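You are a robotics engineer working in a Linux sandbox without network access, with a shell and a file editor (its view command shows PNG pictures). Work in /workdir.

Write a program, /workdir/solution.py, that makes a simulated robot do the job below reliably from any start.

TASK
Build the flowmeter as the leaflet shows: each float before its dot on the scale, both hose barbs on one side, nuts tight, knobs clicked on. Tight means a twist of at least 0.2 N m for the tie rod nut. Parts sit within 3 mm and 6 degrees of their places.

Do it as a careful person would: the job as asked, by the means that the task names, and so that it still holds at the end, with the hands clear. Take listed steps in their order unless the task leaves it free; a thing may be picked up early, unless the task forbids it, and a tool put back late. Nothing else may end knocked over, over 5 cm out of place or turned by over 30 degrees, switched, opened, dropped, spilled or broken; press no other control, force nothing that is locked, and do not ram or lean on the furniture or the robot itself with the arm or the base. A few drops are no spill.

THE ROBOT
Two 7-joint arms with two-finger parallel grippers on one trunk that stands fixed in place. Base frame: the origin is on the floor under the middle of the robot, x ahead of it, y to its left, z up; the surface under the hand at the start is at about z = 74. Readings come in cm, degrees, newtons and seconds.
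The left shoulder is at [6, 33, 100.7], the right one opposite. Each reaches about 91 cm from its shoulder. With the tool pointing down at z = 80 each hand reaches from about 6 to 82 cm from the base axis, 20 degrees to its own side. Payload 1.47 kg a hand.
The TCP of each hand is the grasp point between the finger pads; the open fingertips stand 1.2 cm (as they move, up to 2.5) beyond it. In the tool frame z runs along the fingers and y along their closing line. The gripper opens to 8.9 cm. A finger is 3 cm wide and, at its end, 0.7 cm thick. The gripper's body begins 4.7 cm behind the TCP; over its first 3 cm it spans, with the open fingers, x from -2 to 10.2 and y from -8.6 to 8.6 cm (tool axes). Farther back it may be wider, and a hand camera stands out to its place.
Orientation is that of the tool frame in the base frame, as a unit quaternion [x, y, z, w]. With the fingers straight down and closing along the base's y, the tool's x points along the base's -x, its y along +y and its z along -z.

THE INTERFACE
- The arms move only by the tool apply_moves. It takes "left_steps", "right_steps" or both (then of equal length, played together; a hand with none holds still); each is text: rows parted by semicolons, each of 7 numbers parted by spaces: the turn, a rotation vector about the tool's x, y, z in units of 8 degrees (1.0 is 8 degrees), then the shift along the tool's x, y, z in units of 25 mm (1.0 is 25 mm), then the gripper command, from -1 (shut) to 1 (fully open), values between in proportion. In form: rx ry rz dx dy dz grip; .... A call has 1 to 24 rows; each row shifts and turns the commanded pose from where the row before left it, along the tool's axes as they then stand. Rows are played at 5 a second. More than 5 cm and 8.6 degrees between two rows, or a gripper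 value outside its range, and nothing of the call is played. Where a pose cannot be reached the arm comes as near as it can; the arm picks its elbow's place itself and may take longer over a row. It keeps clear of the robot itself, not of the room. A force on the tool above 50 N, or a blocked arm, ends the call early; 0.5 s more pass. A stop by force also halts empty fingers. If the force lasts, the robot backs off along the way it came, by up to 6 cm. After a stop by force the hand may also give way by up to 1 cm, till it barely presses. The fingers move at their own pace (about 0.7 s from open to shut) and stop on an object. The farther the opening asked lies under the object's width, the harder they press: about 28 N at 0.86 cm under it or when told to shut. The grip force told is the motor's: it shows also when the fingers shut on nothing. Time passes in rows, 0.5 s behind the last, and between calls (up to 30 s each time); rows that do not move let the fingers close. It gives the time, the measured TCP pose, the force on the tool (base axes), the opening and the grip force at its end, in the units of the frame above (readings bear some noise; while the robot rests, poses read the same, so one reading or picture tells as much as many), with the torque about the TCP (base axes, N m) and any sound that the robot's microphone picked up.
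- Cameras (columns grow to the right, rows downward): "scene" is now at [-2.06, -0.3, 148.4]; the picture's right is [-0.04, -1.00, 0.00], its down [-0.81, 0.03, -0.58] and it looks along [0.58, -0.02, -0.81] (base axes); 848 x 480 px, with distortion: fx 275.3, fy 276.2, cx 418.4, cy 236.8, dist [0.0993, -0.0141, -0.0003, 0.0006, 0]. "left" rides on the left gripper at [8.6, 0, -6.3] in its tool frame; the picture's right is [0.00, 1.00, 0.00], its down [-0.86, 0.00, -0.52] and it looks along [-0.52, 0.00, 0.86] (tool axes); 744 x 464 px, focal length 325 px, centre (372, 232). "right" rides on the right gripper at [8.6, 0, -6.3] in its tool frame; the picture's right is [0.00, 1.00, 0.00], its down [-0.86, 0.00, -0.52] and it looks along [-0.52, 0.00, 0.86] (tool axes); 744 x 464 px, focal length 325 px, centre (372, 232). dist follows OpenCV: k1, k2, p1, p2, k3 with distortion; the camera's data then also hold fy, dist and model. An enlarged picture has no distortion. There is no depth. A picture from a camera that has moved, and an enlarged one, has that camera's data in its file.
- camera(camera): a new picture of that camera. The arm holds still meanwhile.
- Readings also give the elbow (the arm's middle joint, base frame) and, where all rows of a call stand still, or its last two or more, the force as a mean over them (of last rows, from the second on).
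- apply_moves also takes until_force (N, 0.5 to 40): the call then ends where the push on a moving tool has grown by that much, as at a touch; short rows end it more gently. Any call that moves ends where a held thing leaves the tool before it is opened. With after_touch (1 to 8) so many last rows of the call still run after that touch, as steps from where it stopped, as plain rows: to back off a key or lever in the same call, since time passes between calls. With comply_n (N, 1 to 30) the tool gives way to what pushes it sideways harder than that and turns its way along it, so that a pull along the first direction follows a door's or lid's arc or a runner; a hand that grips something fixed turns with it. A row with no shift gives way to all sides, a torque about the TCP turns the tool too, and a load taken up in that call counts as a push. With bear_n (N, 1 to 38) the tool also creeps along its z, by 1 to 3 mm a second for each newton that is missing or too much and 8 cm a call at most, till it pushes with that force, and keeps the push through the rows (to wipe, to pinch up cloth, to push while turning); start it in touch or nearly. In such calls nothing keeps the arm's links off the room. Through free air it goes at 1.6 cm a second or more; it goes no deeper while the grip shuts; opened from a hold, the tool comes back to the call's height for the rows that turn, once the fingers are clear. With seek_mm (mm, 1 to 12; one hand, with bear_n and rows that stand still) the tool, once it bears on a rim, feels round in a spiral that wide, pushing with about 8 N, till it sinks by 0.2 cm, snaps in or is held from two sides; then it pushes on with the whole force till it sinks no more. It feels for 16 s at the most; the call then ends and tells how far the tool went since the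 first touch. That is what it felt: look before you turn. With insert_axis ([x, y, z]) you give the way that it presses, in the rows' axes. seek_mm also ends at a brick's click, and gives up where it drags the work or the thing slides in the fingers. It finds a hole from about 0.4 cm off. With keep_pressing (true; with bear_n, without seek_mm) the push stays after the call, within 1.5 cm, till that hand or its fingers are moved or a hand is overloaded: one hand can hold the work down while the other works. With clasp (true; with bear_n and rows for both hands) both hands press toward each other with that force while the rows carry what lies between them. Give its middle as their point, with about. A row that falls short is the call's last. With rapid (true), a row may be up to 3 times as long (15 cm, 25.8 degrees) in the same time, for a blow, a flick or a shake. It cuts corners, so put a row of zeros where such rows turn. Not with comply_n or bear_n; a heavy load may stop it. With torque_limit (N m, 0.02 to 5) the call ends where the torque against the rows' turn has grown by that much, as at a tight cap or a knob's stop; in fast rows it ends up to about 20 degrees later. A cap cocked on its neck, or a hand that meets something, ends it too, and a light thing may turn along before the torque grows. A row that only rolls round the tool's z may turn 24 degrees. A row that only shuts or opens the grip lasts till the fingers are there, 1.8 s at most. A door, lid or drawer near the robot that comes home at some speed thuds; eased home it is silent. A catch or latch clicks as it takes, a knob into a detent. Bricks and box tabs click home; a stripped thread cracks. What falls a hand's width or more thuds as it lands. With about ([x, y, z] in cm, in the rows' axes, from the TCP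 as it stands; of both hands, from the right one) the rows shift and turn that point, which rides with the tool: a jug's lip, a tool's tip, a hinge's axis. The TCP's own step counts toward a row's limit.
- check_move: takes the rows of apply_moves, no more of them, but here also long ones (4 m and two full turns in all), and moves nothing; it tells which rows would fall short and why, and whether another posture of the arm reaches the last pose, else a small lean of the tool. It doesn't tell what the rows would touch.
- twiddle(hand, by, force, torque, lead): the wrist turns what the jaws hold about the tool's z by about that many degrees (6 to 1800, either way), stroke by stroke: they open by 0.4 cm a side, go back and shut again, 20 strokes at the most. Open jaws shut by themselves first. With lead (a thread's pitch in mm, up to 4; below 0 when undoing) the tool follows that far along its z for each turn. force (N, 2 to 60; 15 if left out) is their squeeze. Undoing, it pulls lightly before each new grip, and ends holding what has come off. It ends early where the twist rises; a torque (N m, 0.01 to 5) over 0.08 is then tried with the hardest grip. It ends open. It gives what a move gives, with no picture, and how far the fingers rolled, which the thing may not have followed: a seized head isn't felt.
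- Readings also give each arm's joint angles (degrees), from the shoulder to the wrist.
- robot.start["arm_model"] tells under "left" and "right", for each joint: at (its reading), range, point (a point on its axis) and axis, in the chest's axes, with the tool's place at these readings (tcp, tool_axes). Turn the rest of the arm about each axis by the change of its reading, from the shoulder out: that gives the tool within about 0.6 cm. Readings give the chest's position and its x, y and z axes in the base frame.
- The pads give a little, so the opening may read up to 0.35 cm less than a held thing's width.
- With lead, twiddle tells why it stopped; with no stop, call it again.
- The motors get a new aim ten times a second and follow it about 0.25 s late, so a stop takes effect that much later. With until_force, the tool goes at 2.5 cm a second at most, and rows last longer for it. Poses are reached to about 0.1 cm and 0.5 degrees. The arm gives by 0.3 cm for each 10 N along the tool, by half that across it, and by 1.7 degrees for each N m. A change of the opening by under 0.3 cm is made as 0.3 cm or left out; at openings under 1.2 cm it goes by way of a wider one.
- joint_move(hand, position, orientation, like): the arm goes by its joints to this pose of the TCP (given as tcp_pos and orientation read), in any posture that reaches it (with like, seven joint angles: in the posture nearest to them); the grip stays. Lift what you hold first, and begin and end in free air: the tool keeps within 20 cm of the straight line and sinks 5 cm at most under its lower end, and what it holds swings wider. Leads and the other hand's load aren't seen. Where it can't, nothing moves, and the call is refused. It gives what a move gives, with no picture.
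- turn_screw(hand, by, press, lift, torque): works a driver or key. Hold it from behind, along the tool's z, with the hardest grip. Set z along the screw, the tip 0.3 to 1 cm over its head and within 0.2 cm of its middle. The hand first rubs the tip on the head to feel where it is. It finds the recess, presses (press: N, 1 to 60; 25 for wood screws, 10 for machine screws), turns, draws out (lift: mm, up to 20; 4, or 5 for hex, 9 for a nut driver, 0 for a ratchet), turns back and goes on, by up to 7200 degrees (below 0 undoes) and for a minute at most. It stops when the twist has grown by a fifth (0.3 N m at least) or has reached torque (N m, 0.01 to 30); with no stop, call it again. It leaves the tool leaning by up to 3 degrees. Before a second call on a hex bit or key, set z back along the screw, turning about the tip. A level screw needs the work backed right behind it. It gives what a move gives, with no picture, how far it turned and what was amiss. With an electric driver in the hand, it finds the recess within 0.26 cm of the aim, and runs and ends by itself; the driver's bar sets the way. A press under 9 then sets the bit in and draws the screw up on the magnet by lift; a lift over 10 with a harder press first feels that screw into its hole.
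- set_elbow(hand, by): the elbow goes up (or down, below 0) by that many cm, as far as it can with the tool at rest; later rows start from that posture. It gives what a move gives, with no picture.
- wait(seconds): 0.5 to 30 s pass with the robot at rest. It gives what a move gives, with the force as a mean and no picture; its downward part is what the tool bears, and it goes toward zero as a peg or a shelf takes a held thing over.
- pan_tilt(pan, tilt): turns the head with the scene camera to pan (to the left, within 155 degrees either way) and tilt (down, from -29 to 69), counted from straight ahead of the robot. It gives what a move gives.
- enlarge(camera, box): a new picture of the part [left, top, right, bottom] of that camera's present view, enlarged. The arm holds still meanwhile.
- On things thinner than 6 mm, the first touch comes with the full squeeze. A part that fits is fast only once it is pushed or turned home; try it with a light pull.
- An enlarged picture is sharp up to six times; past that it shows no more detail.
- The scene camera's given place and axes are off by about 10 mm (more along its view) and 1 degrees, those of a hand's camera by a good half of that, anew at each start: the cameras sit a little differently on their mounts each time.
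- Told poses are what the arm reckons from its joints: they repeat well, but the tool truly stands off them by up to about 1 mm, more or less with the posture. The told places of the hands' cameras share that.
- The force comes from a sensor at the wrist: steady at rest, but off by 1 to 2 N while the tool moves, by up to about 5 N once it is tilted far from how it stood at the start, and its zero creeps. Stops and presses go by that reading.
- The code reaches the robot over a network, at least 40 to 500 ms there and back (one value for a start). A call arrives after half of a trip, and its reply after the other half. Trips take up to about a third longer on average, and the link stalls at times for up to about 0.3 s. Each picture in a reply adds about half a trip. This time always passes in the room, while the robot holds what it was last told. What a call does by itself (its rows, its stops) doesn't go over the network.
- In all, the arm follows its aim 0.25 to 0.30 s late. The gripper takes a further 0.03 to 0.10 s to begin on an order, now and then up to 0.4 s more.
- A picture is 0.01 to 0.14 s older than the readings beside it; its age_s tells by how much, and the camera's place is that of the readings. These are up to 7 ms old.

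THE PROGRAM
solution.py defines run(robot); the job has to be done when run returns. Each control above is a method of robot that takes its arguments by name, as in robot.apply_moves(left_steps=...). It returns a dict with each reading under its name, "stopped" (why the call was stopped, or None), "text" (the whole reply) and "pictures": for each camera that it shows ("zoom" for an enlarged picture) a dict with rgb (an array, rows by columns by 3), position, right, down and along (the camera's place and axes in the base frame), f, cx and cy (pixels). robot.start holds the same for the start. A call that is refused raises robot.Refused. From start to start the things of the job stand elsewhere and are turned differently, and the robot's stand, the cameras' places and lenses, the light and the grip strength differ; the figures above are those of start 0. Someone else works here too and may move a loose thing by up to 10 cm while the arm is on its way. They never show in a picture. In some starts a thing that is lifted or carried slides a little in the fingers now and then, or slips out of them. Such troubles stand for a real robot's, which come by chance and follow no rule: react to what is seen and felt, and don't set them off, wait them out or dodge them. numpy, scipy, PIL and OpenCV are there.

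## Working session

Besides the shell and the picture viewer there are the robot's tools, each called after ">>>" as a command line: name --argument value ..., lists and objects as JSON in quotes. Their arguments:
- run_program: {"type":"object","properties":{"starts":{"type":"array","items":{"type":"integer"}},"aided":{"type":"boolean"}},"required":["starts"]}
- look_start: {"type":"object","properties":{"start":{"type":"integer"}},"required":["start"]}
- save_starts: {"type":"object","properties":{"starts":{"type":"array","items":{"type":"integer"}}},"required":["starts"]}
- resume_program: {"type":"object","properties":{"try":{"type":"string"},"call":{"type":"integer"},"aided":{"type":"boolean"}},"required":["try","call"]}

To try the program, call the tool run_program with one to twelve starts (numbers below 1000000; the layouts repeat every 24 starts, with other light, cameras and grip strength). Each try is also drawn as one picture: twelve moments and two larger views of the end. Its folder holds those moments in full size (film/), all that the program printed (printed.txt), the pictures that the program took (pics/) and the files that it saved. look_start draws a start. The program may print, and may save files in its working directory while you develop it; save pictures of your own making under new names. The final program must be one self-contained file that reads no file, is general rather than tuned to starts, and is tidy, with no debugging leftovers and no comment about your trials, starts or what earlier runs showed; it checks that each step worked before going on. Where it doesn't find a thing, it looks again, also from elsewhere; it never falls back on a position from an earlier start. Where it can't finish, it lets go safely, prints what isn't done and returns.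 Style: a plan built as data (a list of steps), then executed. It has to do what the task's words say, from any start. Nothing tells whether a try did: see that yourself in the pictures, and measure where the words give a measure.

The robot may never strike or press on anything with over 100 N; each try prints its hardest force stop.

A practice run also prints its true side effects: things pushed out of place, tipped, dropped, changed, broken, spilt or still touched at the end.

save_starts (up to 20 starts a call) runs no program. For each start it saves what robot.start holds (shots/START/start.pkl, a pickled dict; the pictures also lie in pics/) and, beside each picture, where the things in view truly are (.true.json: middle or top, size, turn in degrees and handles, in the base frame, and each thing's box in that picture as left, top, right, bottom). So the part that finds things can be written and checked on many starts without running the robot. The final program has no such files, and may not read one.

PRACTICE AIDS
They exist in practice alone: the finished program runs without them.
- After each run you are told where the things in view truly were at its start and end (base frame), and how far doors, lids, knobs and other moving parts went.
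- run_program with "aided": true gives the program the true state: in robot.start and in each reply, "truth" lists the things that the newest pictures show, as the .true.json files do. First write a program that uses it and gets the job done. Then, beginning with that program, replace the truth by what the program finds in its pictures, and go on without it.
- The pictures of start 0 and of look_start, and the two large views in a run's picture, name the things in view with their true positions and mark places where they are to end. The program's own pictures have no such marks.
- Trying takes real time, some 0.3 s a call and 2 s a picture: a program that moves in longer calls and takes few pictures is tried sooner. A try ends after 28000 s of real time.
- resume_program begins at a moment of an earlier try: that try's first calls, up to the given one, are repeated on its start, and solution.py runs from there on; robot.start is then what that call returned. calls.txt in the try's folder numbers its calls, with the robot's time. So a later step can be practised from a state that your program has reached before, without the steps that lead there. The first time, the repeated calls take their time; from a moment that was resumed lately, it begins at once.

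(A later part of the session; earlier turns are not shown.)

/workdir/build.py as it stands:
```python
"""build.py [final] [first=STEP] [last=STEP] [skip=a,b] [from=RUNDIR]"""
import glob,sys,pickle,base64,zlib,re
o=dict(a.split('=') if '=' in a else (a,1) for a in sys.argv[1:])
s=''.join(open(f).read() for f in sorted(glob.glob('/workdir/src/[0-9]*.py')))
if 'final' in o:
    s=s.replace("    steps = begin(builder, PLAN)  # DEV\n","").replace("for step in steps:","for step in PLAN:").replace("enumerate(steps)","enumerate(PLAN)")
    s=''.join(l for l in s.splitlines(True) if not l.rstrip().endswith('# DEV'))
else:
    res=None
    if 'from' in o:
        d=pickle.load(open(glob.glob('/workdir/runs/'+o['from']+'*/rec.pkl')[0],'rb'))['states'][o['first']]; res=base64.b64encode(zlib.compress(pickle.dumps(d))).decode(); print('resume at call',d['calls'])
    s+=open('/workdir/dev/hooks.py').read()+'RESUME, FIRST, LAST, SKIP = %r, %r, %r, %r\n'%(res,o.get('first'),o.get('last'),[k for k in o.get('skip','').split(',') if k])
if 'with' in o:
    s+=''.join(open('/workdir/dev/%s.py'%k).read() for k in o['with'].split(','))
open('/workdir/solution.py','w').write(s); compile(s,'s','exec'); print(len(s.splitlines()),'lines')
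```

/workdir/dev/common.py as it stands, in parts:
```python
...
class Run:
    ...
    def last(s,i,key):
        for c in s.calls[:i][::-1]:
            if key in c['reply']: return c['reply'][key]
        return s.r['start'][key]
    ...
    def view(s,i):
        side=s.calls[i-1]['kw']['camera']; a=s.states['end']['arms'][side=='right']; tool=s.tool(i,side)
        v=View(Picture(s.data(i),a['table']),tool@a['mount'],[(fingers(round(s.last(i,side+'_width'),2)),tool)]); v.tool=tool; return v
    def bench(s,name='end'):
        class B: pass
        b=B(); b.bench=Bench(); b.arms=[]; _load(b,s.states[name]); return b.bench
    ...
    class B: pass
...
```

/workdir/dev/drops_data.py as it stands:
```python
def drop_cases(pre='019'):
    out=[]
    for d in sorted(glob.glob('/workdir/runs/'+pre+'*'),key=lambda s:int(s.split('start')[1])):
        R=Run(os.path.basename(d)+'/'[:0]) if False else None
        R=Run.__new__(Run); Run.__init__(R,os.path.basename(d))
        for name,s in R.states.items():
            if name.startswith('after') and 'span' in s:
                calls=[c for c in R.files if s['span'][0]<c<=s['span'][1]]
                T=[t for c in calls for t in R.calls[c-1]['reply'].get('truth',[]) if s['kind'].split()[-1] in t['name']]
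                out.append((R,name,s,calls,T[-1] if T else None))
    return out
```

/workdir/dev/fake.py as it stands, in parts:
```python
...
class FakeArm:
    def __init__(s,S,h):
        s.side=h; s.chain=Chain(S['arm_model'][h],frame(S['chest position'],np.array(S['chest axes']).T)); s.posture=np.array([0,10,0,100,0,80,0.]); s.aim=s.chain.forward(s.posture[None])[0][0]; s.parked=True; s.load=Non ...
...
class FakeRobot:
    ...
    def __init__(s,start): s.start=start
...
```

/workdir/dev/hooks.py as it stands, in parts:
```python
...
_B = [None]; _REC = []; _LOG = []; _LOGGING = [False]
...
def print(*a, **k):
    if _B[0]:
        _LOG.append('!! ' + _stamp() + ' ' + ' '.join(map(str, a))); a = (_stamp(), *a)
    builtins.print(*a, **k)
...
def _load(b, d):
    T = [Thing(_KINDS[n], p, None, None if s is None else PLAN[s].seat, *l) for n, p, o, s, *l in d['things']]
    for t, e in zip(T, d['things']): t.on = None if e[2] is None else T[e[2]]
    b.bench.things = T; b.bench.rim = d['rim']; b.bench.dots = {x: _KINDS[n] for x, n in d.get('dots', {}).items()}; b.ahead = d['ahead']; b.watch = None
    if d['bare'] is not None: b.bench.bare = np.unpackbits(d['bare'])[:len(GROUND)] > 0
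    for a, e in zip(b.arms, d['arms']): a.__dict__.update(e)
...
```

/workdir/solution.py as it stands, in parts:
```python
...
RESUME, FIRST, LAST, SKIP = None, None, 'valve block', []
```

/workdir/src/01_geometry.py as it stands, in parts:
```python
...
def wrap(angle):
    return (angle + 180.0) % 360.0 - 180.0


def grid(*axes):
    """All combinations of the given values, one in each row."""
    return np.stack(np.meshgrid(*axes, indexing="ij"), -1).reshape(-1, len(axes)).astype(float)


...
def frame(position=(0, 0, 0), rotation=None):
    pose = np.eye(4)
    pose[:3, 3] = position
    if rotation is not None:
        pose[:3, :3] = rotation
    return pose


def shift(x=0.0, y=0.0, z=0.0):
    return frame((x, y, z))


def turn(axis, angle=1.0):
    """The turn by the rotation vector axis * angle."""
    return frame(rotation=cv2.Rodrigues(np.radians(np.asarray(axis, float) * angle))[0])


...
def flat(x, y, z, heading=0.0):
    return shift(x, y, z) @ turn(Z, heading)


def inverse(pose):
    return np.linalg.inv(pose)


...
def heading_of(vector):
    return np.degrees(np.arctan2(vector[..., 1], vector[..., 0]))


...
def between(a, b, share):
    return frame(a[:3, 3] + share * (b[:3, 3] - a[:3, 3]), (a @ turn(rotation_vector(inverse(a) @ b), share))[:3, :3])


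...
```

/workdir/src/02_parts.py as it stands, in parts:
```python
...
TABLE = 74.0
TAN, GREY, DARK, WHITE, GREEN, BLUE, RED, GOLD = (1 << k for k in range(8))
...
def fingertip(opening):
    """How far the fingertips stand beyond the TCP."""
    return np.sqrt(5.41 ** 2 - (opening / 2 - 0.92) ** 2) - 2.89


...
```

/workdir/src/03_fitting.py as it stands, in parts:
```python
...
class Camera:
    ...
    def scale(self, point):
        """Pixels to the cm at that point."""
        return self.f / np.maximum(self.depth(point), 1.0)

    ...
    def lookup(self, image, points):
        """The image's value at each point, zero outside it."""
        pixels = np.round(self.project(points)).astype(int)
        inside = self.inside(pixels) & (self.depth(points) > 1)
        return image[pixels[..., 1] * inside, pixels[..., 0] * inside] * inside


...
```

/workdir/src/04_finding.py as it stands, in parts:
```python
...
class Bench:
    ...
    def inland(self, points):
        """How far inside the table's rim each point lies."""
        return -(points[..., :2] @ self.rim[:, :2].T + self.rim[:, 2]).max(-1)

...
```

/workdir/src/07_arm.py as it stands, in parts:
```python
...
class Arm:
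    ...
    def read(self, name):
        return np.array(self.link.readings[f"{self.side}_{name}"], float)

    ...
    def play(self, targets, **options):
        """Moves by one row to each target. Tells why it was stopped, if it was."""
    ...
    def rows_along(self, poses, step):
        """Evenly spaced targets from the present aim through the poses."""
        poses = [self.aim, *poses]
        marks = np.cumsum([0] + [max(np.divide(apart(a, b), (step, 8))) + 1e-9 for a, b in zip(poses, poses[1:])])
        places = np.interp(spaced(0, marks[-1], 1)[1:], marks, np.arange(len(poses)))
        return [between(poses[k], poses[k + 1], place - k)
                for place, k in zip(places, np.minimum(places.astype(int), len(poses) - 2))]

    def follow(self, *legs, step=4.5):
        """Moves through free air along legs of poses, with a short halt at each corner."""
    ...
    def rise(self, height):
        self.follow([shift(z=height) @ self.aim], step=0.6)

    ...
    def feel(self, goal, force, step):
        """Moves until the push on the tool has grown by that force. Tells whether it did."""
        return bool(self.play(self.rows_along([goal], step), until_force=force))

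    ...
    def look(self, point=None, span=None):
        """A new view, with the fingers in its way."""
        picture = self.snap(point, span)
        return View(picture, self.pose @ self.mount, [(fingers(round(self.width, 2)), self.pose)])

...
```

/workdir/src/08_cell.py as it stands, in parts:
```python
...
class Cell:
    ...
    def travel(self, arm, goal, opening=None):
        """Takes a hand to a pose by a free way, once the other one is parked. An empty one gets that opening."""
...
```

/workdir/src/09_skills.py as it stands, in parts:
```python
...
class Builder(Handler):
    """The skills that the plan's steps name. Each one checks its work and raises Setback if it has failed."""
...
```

View /workdir/tmp/a.png

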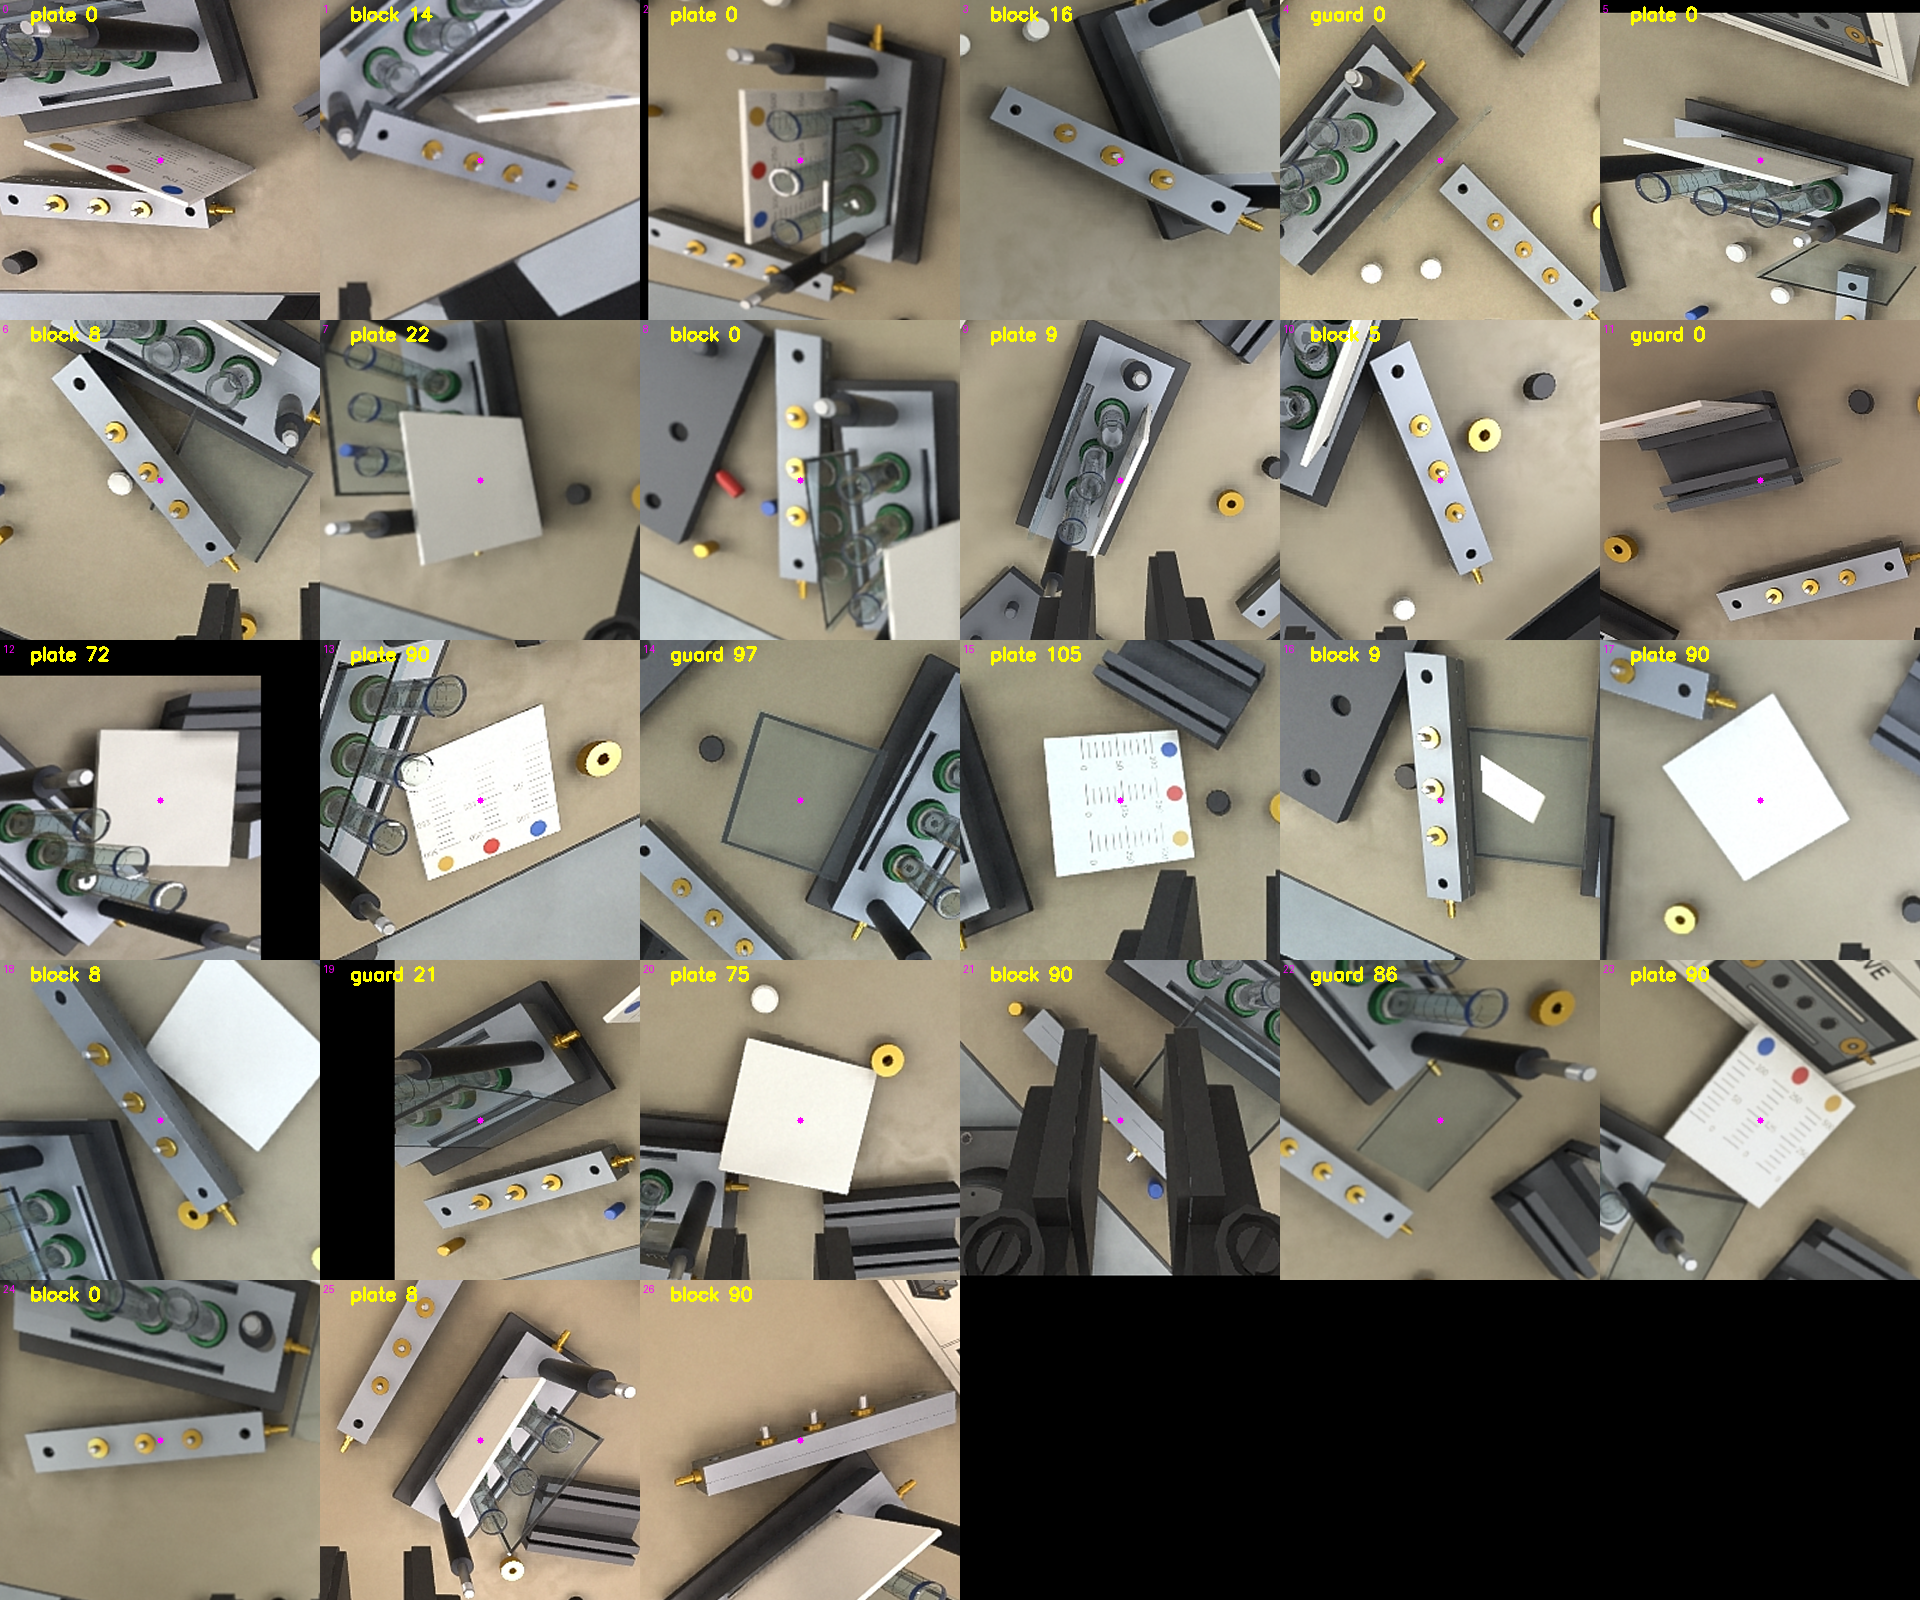

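```bash
cd /workdir; cat > dev/t19.py <<'EOF'
exec(open('/workdir/dev/fake.py').read())
for d in sorted(glob.glob('/workdir/runs/018*')):
    R=Run.__new__(Run); Run.__init__(R,os.path.basename(d)); B=R.bench('tube guard')
    cams=[c for c in R.files if R.calls[c-1]['control']=='camera']; V=[R.view(c) for c in cams[2::4]]
    out=[]
    for y in range(30,-61,-10):
        xs=np.arange(0,70,.05); P=grid(xs,[y],[TABLE]); k=np.argmax(B.inland(P)>0)
        if not k: out.append('   .      '); continue
        p=P[k]; n=-np.append(B.rim[np.argmax(B.rim[:,:2]@p[:2]+B.rim[:,2]),:2],0); t=np.arange(-4,4,.05); E=[]
        for v in V:
            c=v.lookup(v.colours,p+t[:,None]*n)
            if (c>0).all() and (c[-20:]==TAN).all() and (c[:10]!=TAN).all() and v.scale(p)>7: E.append(t[np.flatnonzero(c!=TAN)[-1]])
        out.append('%2.0f:%5.2f/%d'%(p[0],np.median(E),len(E)) if E else '%2.0f:  -    '%p[0])
    print(os.path.basename(d),' '.join(out),flush=True)
EOF
python dev/t19.py
```

```text
018_start49 28:  -     27:  -     27:-1.70/2 27:-1.85/5 27:-1.80/5 27:-2.05/5 27: 1.97/2 28:-2.55/2 29:  -     30:  -    
018_start51 21:-0.88/2 21:-0.75/2 21:-0.85/3 21:-0.80/5 21:-0.83/2 21:-0.90/1 21:-0.85/1 21:-1.05/1 22:-1.30/2 25:  -    
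018_start53 27:-1.50/5 27:-1.30/4 27:-1.25/4 27:-1.30/6 27:-1.50/2 27:-1.35/1 27:  -     27:  -     52:  -        .      
018_start54 22:  -     21:  -     21:  -     21:-1.00/1 21:-1.10/1 21:  -     21:-1.00/2 21:-1.00/2 22:-1.20/2 22:  -    
018_start58 42:-1.35/1 42:-1.40/1 42:-1.35/1 42:  -     42:-1.28/4 42:-1.30/5 42:-1.15/4 42:-1.18/4 42:-1.10/3 42:-1.20/1
018_start59 41:-0.60/7 41:-0.55/6 41:-0.50/5 41:-0.25/5 41:-0.55/3 41:-0.68/6 41:-0.85/2 41:-0.90/3 42: 0.45/3 55:  -    
018_start61 31:-1.00/3 31:-0.88/4 31:-0.80/3 31:  -     31:-0.88/4 31:  -     31:-0.85/11 32:-1.13/8 32:-1.28/6 36:-0.35/9
018_start63 21:-0.40/3 20:-0.20/5 20: 2.95/1 20: 0.47/2 20: 1.20/6 20: 0.10/5 21:-0.25/7 21:-0.60/4 21:-0.80/3 22:  -    
018_start66 46:-0.80/1 46:-0.80/3 46:-0.78/4 46:-0.70/6 46:-0.68/4 46:-0.68/2 46:  -     46:-0.75/1 46:  -     56:  -    
018_start67 27:-1.10/9 27:-1.10/11 27:-1.00/11 27:-1.03/18 27:-1.00/15 27:-1.05/7 27:-1.10/11 27:-1.10/9 27:-1.05/9 27:-0.95/9
018_start68 27:-1.30/1 27:-1.20/1 27:-1.10/6 27:-1.00/7 27:-1.13/6 27:-1.15/4 27:-1.15/1 27:-1.20/1 27:-1.20/1 27:  -    
018_start71 27:  -     27:-1.00/3 27:-0.95/6 27:-0.95/3 27:-0.95/3 27:-1.00/4 27:-1.05/3 27:-0.95/2 27:-0.85/2 27:-0.85/3
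```

```bash
cd /workdir; cat > dev/t20.py <<'EOF'
exec(open('/workdir/dev/fake.py').read()); exec(open('/workdir/dev/drops_data.py').read())
for k,(R,name,s,calls,T) in enumerate(drop_cases()):
    print(k,os.path.basename(R.dir),name,s['span'],T['centre'],T['tilt'],T['yaw'],'t',R.last(s['span'][0],'time_s'))
print(T)
EOF
python dev/t20.py
```

```text
0 019_start96 after scale plate (185, 194) [45.8, -8.0, 79.3] 0 66.0 t 429.4
1 019_start96 after valve block (203, 215) [42.5, -3.2, 77.7] 14 -138.0 t 472.2
2 019_start98 after scale plate (208, 218) [51.5, 5.2, 81.5] 0 -1.0 t 438.8
3 019_start98 after valve block (226, 234) [50.9, 7.1, 78.2] 16 -121.0 t 476.5
4 019_start99 after tube guard (133, 143) [47.5, -5.4, 79.3] 0 -90.0 t 319.0
5 019_start99 after scale plate (156, 164) [56.3, 1.7, 81.5] 0 -90.0 t 375.2
6 019_start99 after valve block (172, 182) [43.3, 0.1, 76.8] 8 -117.0 t 406.2
7 019_start100 after scale plate (216, 225) [53.8, 1.0, 80.2] 22 -150.0 t 526.1
8 019_start100 after valve block (237, 247) [56.1, 14.7, 75.9] 0 -159.0 t 567.9
9 019_start102 after scale plate (164, 175) [48.9, -10.5, 82.2] 9 113.0 t 394.9
10 019_start102 after valve block (190, 200) [37.7, -10.3, 76.5] 5 162.0 t 456.7
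11 019_start103 after tube guard (331, 342) [62.8, -31.5, 79.9] 0 -93.0 t 817.0
12 019_start103 after scale plate (352, 362) [56.5, -12.7, 77.2] 72 -106.0 t 872.3
13 019_start106 after scale plate (160, 170) [48.4, -22.1, 74.2] 90 83.0 t 331.3
14 019_start109 after tube guard (155, 166) [47.9, 1.3, 74.9] 97 -152.0 t 334.1
15 019_start109 after scale plate (176, 186) [54.9, -21.7, 75.6] 105 -171.0 t 381.1
16 019_start109 after valve block (194, 205) [44.4, 8.0, 76.1] 9 -155.0 t 418.4
17 019_start111 after scale plate (162, 172) [46.8, -22.3, 74.2] 90 -149.0 t 412.9
18 019_start111 after valve block (184, 193) [44.4, -14.7, 76.1] 8 -169.0 t 465.3
19 019_start112 after tube guard (134, 142) [46.2, -41.6, 80.2] 21 -127.0 t 271.2
20 019_start112 after scale plate (150, 158) [46.2, -57.6, 76.2] 75 -136.0 t 299.7
21 019_start112 after valve block (168, 176) [40.4, -31.6, 75.6] 90 -135.0 t 327.8
22 019_start116 after tube guard (151, 159) [50.5, -26.2, 76.1] 86 -75.0 t 303.6
23 019_start116 after scale plate (167, 175) [62.4, -25.9, 75.6] 90 -95.0 t 331.9
24 019_start116 after valve block (184, 192) [43.0, -12.6, 75.9] 0 -70.0 t 358.2
25 019_start119 after scale plate (162, 170) [53.4, -14.0, 82.2] 8 -1.0 t 325.5
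26 019_start119 after valve block (180, 188) [60.3, -8.1, 75.6] 90 152.0 t 357.1
{'name': 'valve block', 'centre': [60.3, -8.1, 75.6], 'size': [21.0, 3.2, 3.8], 'yaw': 152.0, 'tilt': 90, 'foot_top_z': [74.0, 77.2]}
```

```bash
cd /workdir; cat > dev/exp4.py <<'EOF'
def _run(robot):
    b = Builder(robot); _B[0] = b; _LOGGING[0] = True
    _load(b, pickle.loads(zlib.decompress(base64.b64decode(RESUME))))
    for a in b.arms: a.aim = a.pose; a.opening = a.width; a.load = None; a.parked = False
    arm = b.arms[1]
    def truth():
        arm.look(); T = [t for t in b.link.readings['truth'] if 'scale' in t['name']][0]
        return flat(*T['centre'][:2], TABLE + 0.4, T['yaw']), T
    b.travel(arm, flat(46.8, -22.3, TABLE + 20, 0) @ turn(X, 180), 3.0)
    P, T = truth(); print(T)
    for opening, at, force, move, angle in ((0, 0, 4, (-4, 0), 0), (0, 0, 4, (0, 0), 30), (5, 0, 6, (0, 0), -30), (8.5, 0, 6, (0, 0), 30), (8.0, 3.8, 6, (0, 0), -30), (7, 2, 10, (4, 0), 30), (5, 1.5, 4, (-4, 0), -30), (7, 2, 3, (4, 0), 30)):
        pose = max((P @ shift(0, at) @ turn(Z, s) @ turn(X, 180) @ shift(z=-fingertip(opening)) for s in (90, -90)), key=lambda p: p[0, 0])
        b.travel(arm, shift(z=2.5) @ pose, opening)
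        rest = arm.read('force')
        hit = arm.feel(shift(z=-0.8) @ pose, 3, 0.2); z = arm.pose[2, 3] - pose[2, 3]
        c = frame(P[:3, 3]); M = shift(*move) @ c @ turn(Z, angle) @ inverse(c)
        s = arm.play(arm.rows_along([between(arm.aim, M @ arm.aim, k / 6) for k in range(1, 7)], 0.4), bear_n=force)
        f = arm.read('force') - rest; m = arm.read('moment'); arm.aim = arm.pose
        arm.rise(1); arm.follow([shift(z=12) @ arm.aim])
        Q, T = truth()
        print('open', opening, 'at', at, 'N', force, 'asked', move, angle, 'got', (Q - P)[:2, 3], round(wrap(heading_of(Q[:3, 0]) - heading_of(P[:3, 0]))), 'hit', hit, round(z, 2), s, f, m); P = Q
EOF
python build.py from=019_start111 "first=after scale plate" with=exp4
```

```text
resume at call 162
2734 lines
```

>>> resume_program --try "019_start111" --call 172 --aided true

```text
start 111: the program ran to its end; ended at 500 s after 27 calls; force stops 0; side effects: none; picture: runs/022_start111/film.png
truly, at the start (base frame, cm): flowmeter base middle [35.4, -3.1, 82.2], turned 166.0 degrees; seal cup middle [29.8, -33.6, 75.1], turned -131.0 degrees; flow tube middle [45.0, 24.0, 80.7], turned -90.0 degrees; blue float middle [26.1, 28.7, 75.1], turned 9.0 degrees; float stop middle [59.7, 18.6, 74.9], turned -34.0 degrees; seal cup middle [24.2, -45.6, 75.1], turned -123.0 degrees; flow tube middle [45.0, 17.5, 80.7], turned -90.0 degrees; red float middle [54.7, 9.0, 75.1], turned -136.0 degrees; float stop middle [53.5, 33.0, 74.9], turned -86.0 degrees; seal cup middle [47.5, -14.9, 75.1], turned -89.0 degrees; flow tube middle [45.0, 11.0, 80.7], turned -90.0 degrees; gold float middle [59.2, 24.0, 75.1], turned 4.0 degrees; float stop middle [24.2, 10.0, 74.9],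 turned -22.0 degrees; scale plate middle [53.7, -40.0, 79.9], turned -120.0 degrees; tube guard middle [48.9, -37.1, 79.9], turned -120.0 degrees; valve block middle [56.3, -11.5, 75.9], turned -106.0 degrees
truly, at the end (base frame, cm): flowmeter base middle [35.4, -3.1, 82.2], turned 166.0 degrees; seal cup middle [35.9, -3.2, 77.3], turned 122.0 degrees; flow tube middle [32.3, -2.2, 81.9], turned 91.0 degrees; blue float middle [26.1, 28.7, 75.1], turned 9.0 degrees; float stop middle [59.7, 18.6, 74.9], turned -34.0 degrees; seal cup middle [32.3, -2.2, 77.3], turned -59.0 degrees; flow tube middle [35.9, -3.2, 81.9], turned -118.0 degrees; red float middle [54.7, 9.0, 75.1], turned -136.0 degrees; float stop middle [53.5, 33.0, 74.9], turned -86.0 degrees; seal cup middle [39.7, -4.1, 77.3], turned -88.0 degrees; flow tube middle [39.6, -4.1, 81.9], turned 62.0 degrees; gold float middle [59.2, 24.0, 75.1], turned 4.0 degrees; float stop middle [24.2, 10.0, 74.9], turned -22.0 degrees; scale plate middle [43.4, -22.1, 74.2], turned -138.0 degrees; tube guard middle [36.6, -0.5, 81.5], turned 166.0 degrees; valve block middle [56.3, -11.5, 75.9], turned -106.0 degrees
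[5 448s] {'name': 'scale plate', 'centre': [46.8, -22.3, 74.2], 'size': [11.0, 0.4, 10.6], 'yaw': -149.0, 'tilt': 90, 'foot_top_z': [74.0, 74.4]}
[11 463s] open 0 at 0 N 4 asked (-4, 0) 0 got [-4.  -0.1] 0 hit True -0.01 None [ 1.8 -0.6  4.1] [-0.04 -0.07 -0.02]
[17 475s] open 0 at 0 N 4 asked (0, 0) 30 got [ 0.  -0.1] 0 hit True -0.01 None [0.4 1.4 4.9] [-0.04 -0.08 -0.05]
[23 488s] open 5 at 0 N 6 asked (0, 0) -30 got [0.2 0.2] -17 hit True 0.02 None [-0.3 -1.2  7.6] [-0.11  0.02  0.05]
   [27 500s]   robot: ['stopped in row 2 (right hand): the held thing left the tool; the commanded pose is now the measured one']
[27 500s] Traceback (most recent call last):
  File "solution.py", line 2701, in run
    _run(robot)
    ~~~~^^^^^^^
  File "solution.py", line 2732, in _run
    arm.rise(1); arm.follow([shift(z=12) @ arm.aim])
    ~~~~~~~~^^^
  File "solution.py", line 1864, in rise
    self.follow([shift(z=height) @ self.aim], step=0.6)
    ~~~~~~~~~~~^^^^^^^^^^^^^^^^^^^^^^^^^^^^^^^^^^^^^^^^
  File "solution.py", line 1861, in follow
    raise Setback(f"the {self.side} hand did not arrive: {stopped or 'it fell short'}")
<run_path>.Setback: the right hand did not arrive: stopped in row 2 (right hand): the held thing left the tool; the commanded pose is now the measured one

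[27 500s] END cpu 1
```

```bash
cd /workdir; sed -i 's/arm.rise(1); arm.follow(\[shift(z=12) @ arm.aim\])/arm.opening = min(FULL_OPENING, opening + 0.5); print(arm.play([shift(z=0.6 * k) @ arm.aim for k in (1, 2, 3)])); arm.follow([shift(z=12) @ arm.aim])/; s/((0, 0, 4, (-4, 0), 0), (0, 0, 4, (0, 0), 30), (5, 0, 6, (0, 0), -30), (8.5, 0, 6, (0, 0), 30), /((8.0, 0, 6, (-4, 0), 40), (8.0, 0, 6, (4, 0), -40), (8.0, 1.5, 8, (-4, 0), 40), /' dev/exp4.py; python build.py from=019_start111 "first=after scale plate" with=exp4
```

```text
resume at call 162
2734 lines
```

>>> resume_program --try "019_start111" --call 172 --aided true

```text
start 111: the program ran to its end; ended at 548 s after 47 calls; force stops 0; side effects: none; picture: runs/023_start111/film.png
truly, at the start (base frame, cm): flowmeter base middle [35.4, -3.1, 82.2], turned 166.0 degrees; seal cup middle [29.8, -33.6, 75.1], turned -131.0 degrees; flow tube middle [45.0, 24.0, 80.7], turned -90.0 degrees; blue float middle [26.1, 28.7, 75.1], turned 9.0 degrees; float stop middle [59.7, 18.6, 74.9], turned -34.0 degrees; seal cup middle [24.2, -45.6, 75.1], turned -123.0 degrees; flow tube middle [45.0, 17.5, 80.7], turned -90.0 degrees; red float middle [54.7, 9.0, 75.1], turned -136.0 degrees; float stop middle [53.5, 33.0, 74.9], turned -86.0 degrees; seal cup middle [47.5, -14.9, 75.1], turned -89.0 degrees; flow tube middle [45.0, 11.0, 80.7], turned -90.0 degrees; gold float middle [59.2, 24.0, 75.1], turned 4.0 degrees; float stop middle [24.2, 10.0, 74.9], turned -22.0 degrees; scale plate middle [53.7, -40.0, 79.9], turned -120.0 degrees; tube guard middle [48.9, -37.1, 79.9], turned -120.0 degrees; valve block middle [56.3, -11.5, 75.9], turned -106.0 degrees
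truly, at the end (base frame, cm): flowmeter base middle [35.4, -3.1, 82.2], turned 166.0 degrees; seal cup middle [35.9, -3.2, 77.3], turned 122.0 degrees; flow tube middle [32.3, -2.2, 81.9], turned 91.0 degrees; blue float middle [26.1, 28.7, 75.1], turned 9.0 degrees; float stop middle [59.7, 18.6, 74.9], turned -34.0 degrees; seal cup middle [32.3, -2.2, 77.3], turned -59.0 degrees; flow tube middle [35.9, -3.2, 81.9], turned -118.0 degrees; red float middle [54.7, 9.0, 75.1], turned -136.0 degrees; float stop middle [53.5, 33.0, 74.9], turned -86.0 degrees; seal cup middle [39.7, -4.1, 77.3], turned -88.0 degrees; flow tube middle [39.6, -4.1, 81.9], turned 62.0 degrees; gold float middle [59.2, 24.0, 75.1], turned 4.0 degrees; float stop middle [24.2, 10.0, 74.9], turned -22.0 degrees; scale plate middle [48.5, -21.7, 74.2], turned -109.0 degrees; tube guard middle [36.6, -0.5, 81.5], turned 166.0 degrees; valve block middle [57.6, -9.9, 75.9], turned -99.0 degrees
[5 448s] {'name': 'scale plate', 'centre': [46.8, -22.3, 74.2], 'size': [11.0, 0.4, 10.6], 'yaw': -149.0, 'tilt': 90, 'foot_top_z': [74.0, 74.4]}
[9 462s] None
[11 464s] open 8.0 at 0 N 6 asked (-4, 0) 40 got [-3.6  0. ] 38 hit True 0.01 None [1.7 0.9 5. ] [-0.04  0.02 -0.06]
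[15 476s] None
[17 478s] open 8.0 at 0 N 6 asked (4, 0) -40 got [4.8 0.5] -37 hit True 0.03 None [-1.3 -1.1  8.1] [-0.11  0.04  0.1 ]
[21 490s] None
[23 492s] open 8.0 at 1.5 N 8 asked (-4, 0) 40 got [-3.2  0.7] 33 hit True 0.01 None [0.5 0.6 6.9] [-0.04  0.04 -0.1 ]
[27 502s] None
[29 504s] open 8.0 at 3.8 N 6 asked (0, 0) -30 got [-0.2  0.2] -24 hit True 0.01 None [ 0.9 -0.1  6.3] [-0.03  0.07  0.04]
[33 517s] None
[35 519s] open 7 at 2 N 10 asked (4, 0) 30 got [ 4.  -0.6] 25 hit True -0.01 None [ 0.2 -0.9  8.3] [-0.09  0.01  0.02]
[39 531s] None
[41 533s] open 5 at 1.5 N 4 asked (-4, 0) -30 got [-3.8  0. ] -21 hit True -0.01 None [0.6 0.5 4.1] [-0.1   0.03  0.  ]
[45 545s] None
[47 547s] open 7 at 2 N 3 asked (4, 0) 30 got [ 3.7 -0.2] 26 hit True 0.0 None [-1.7 -1.3  4. ] [-0.13 -0.07 -0.03]
[47 547s] END cpu 1
```

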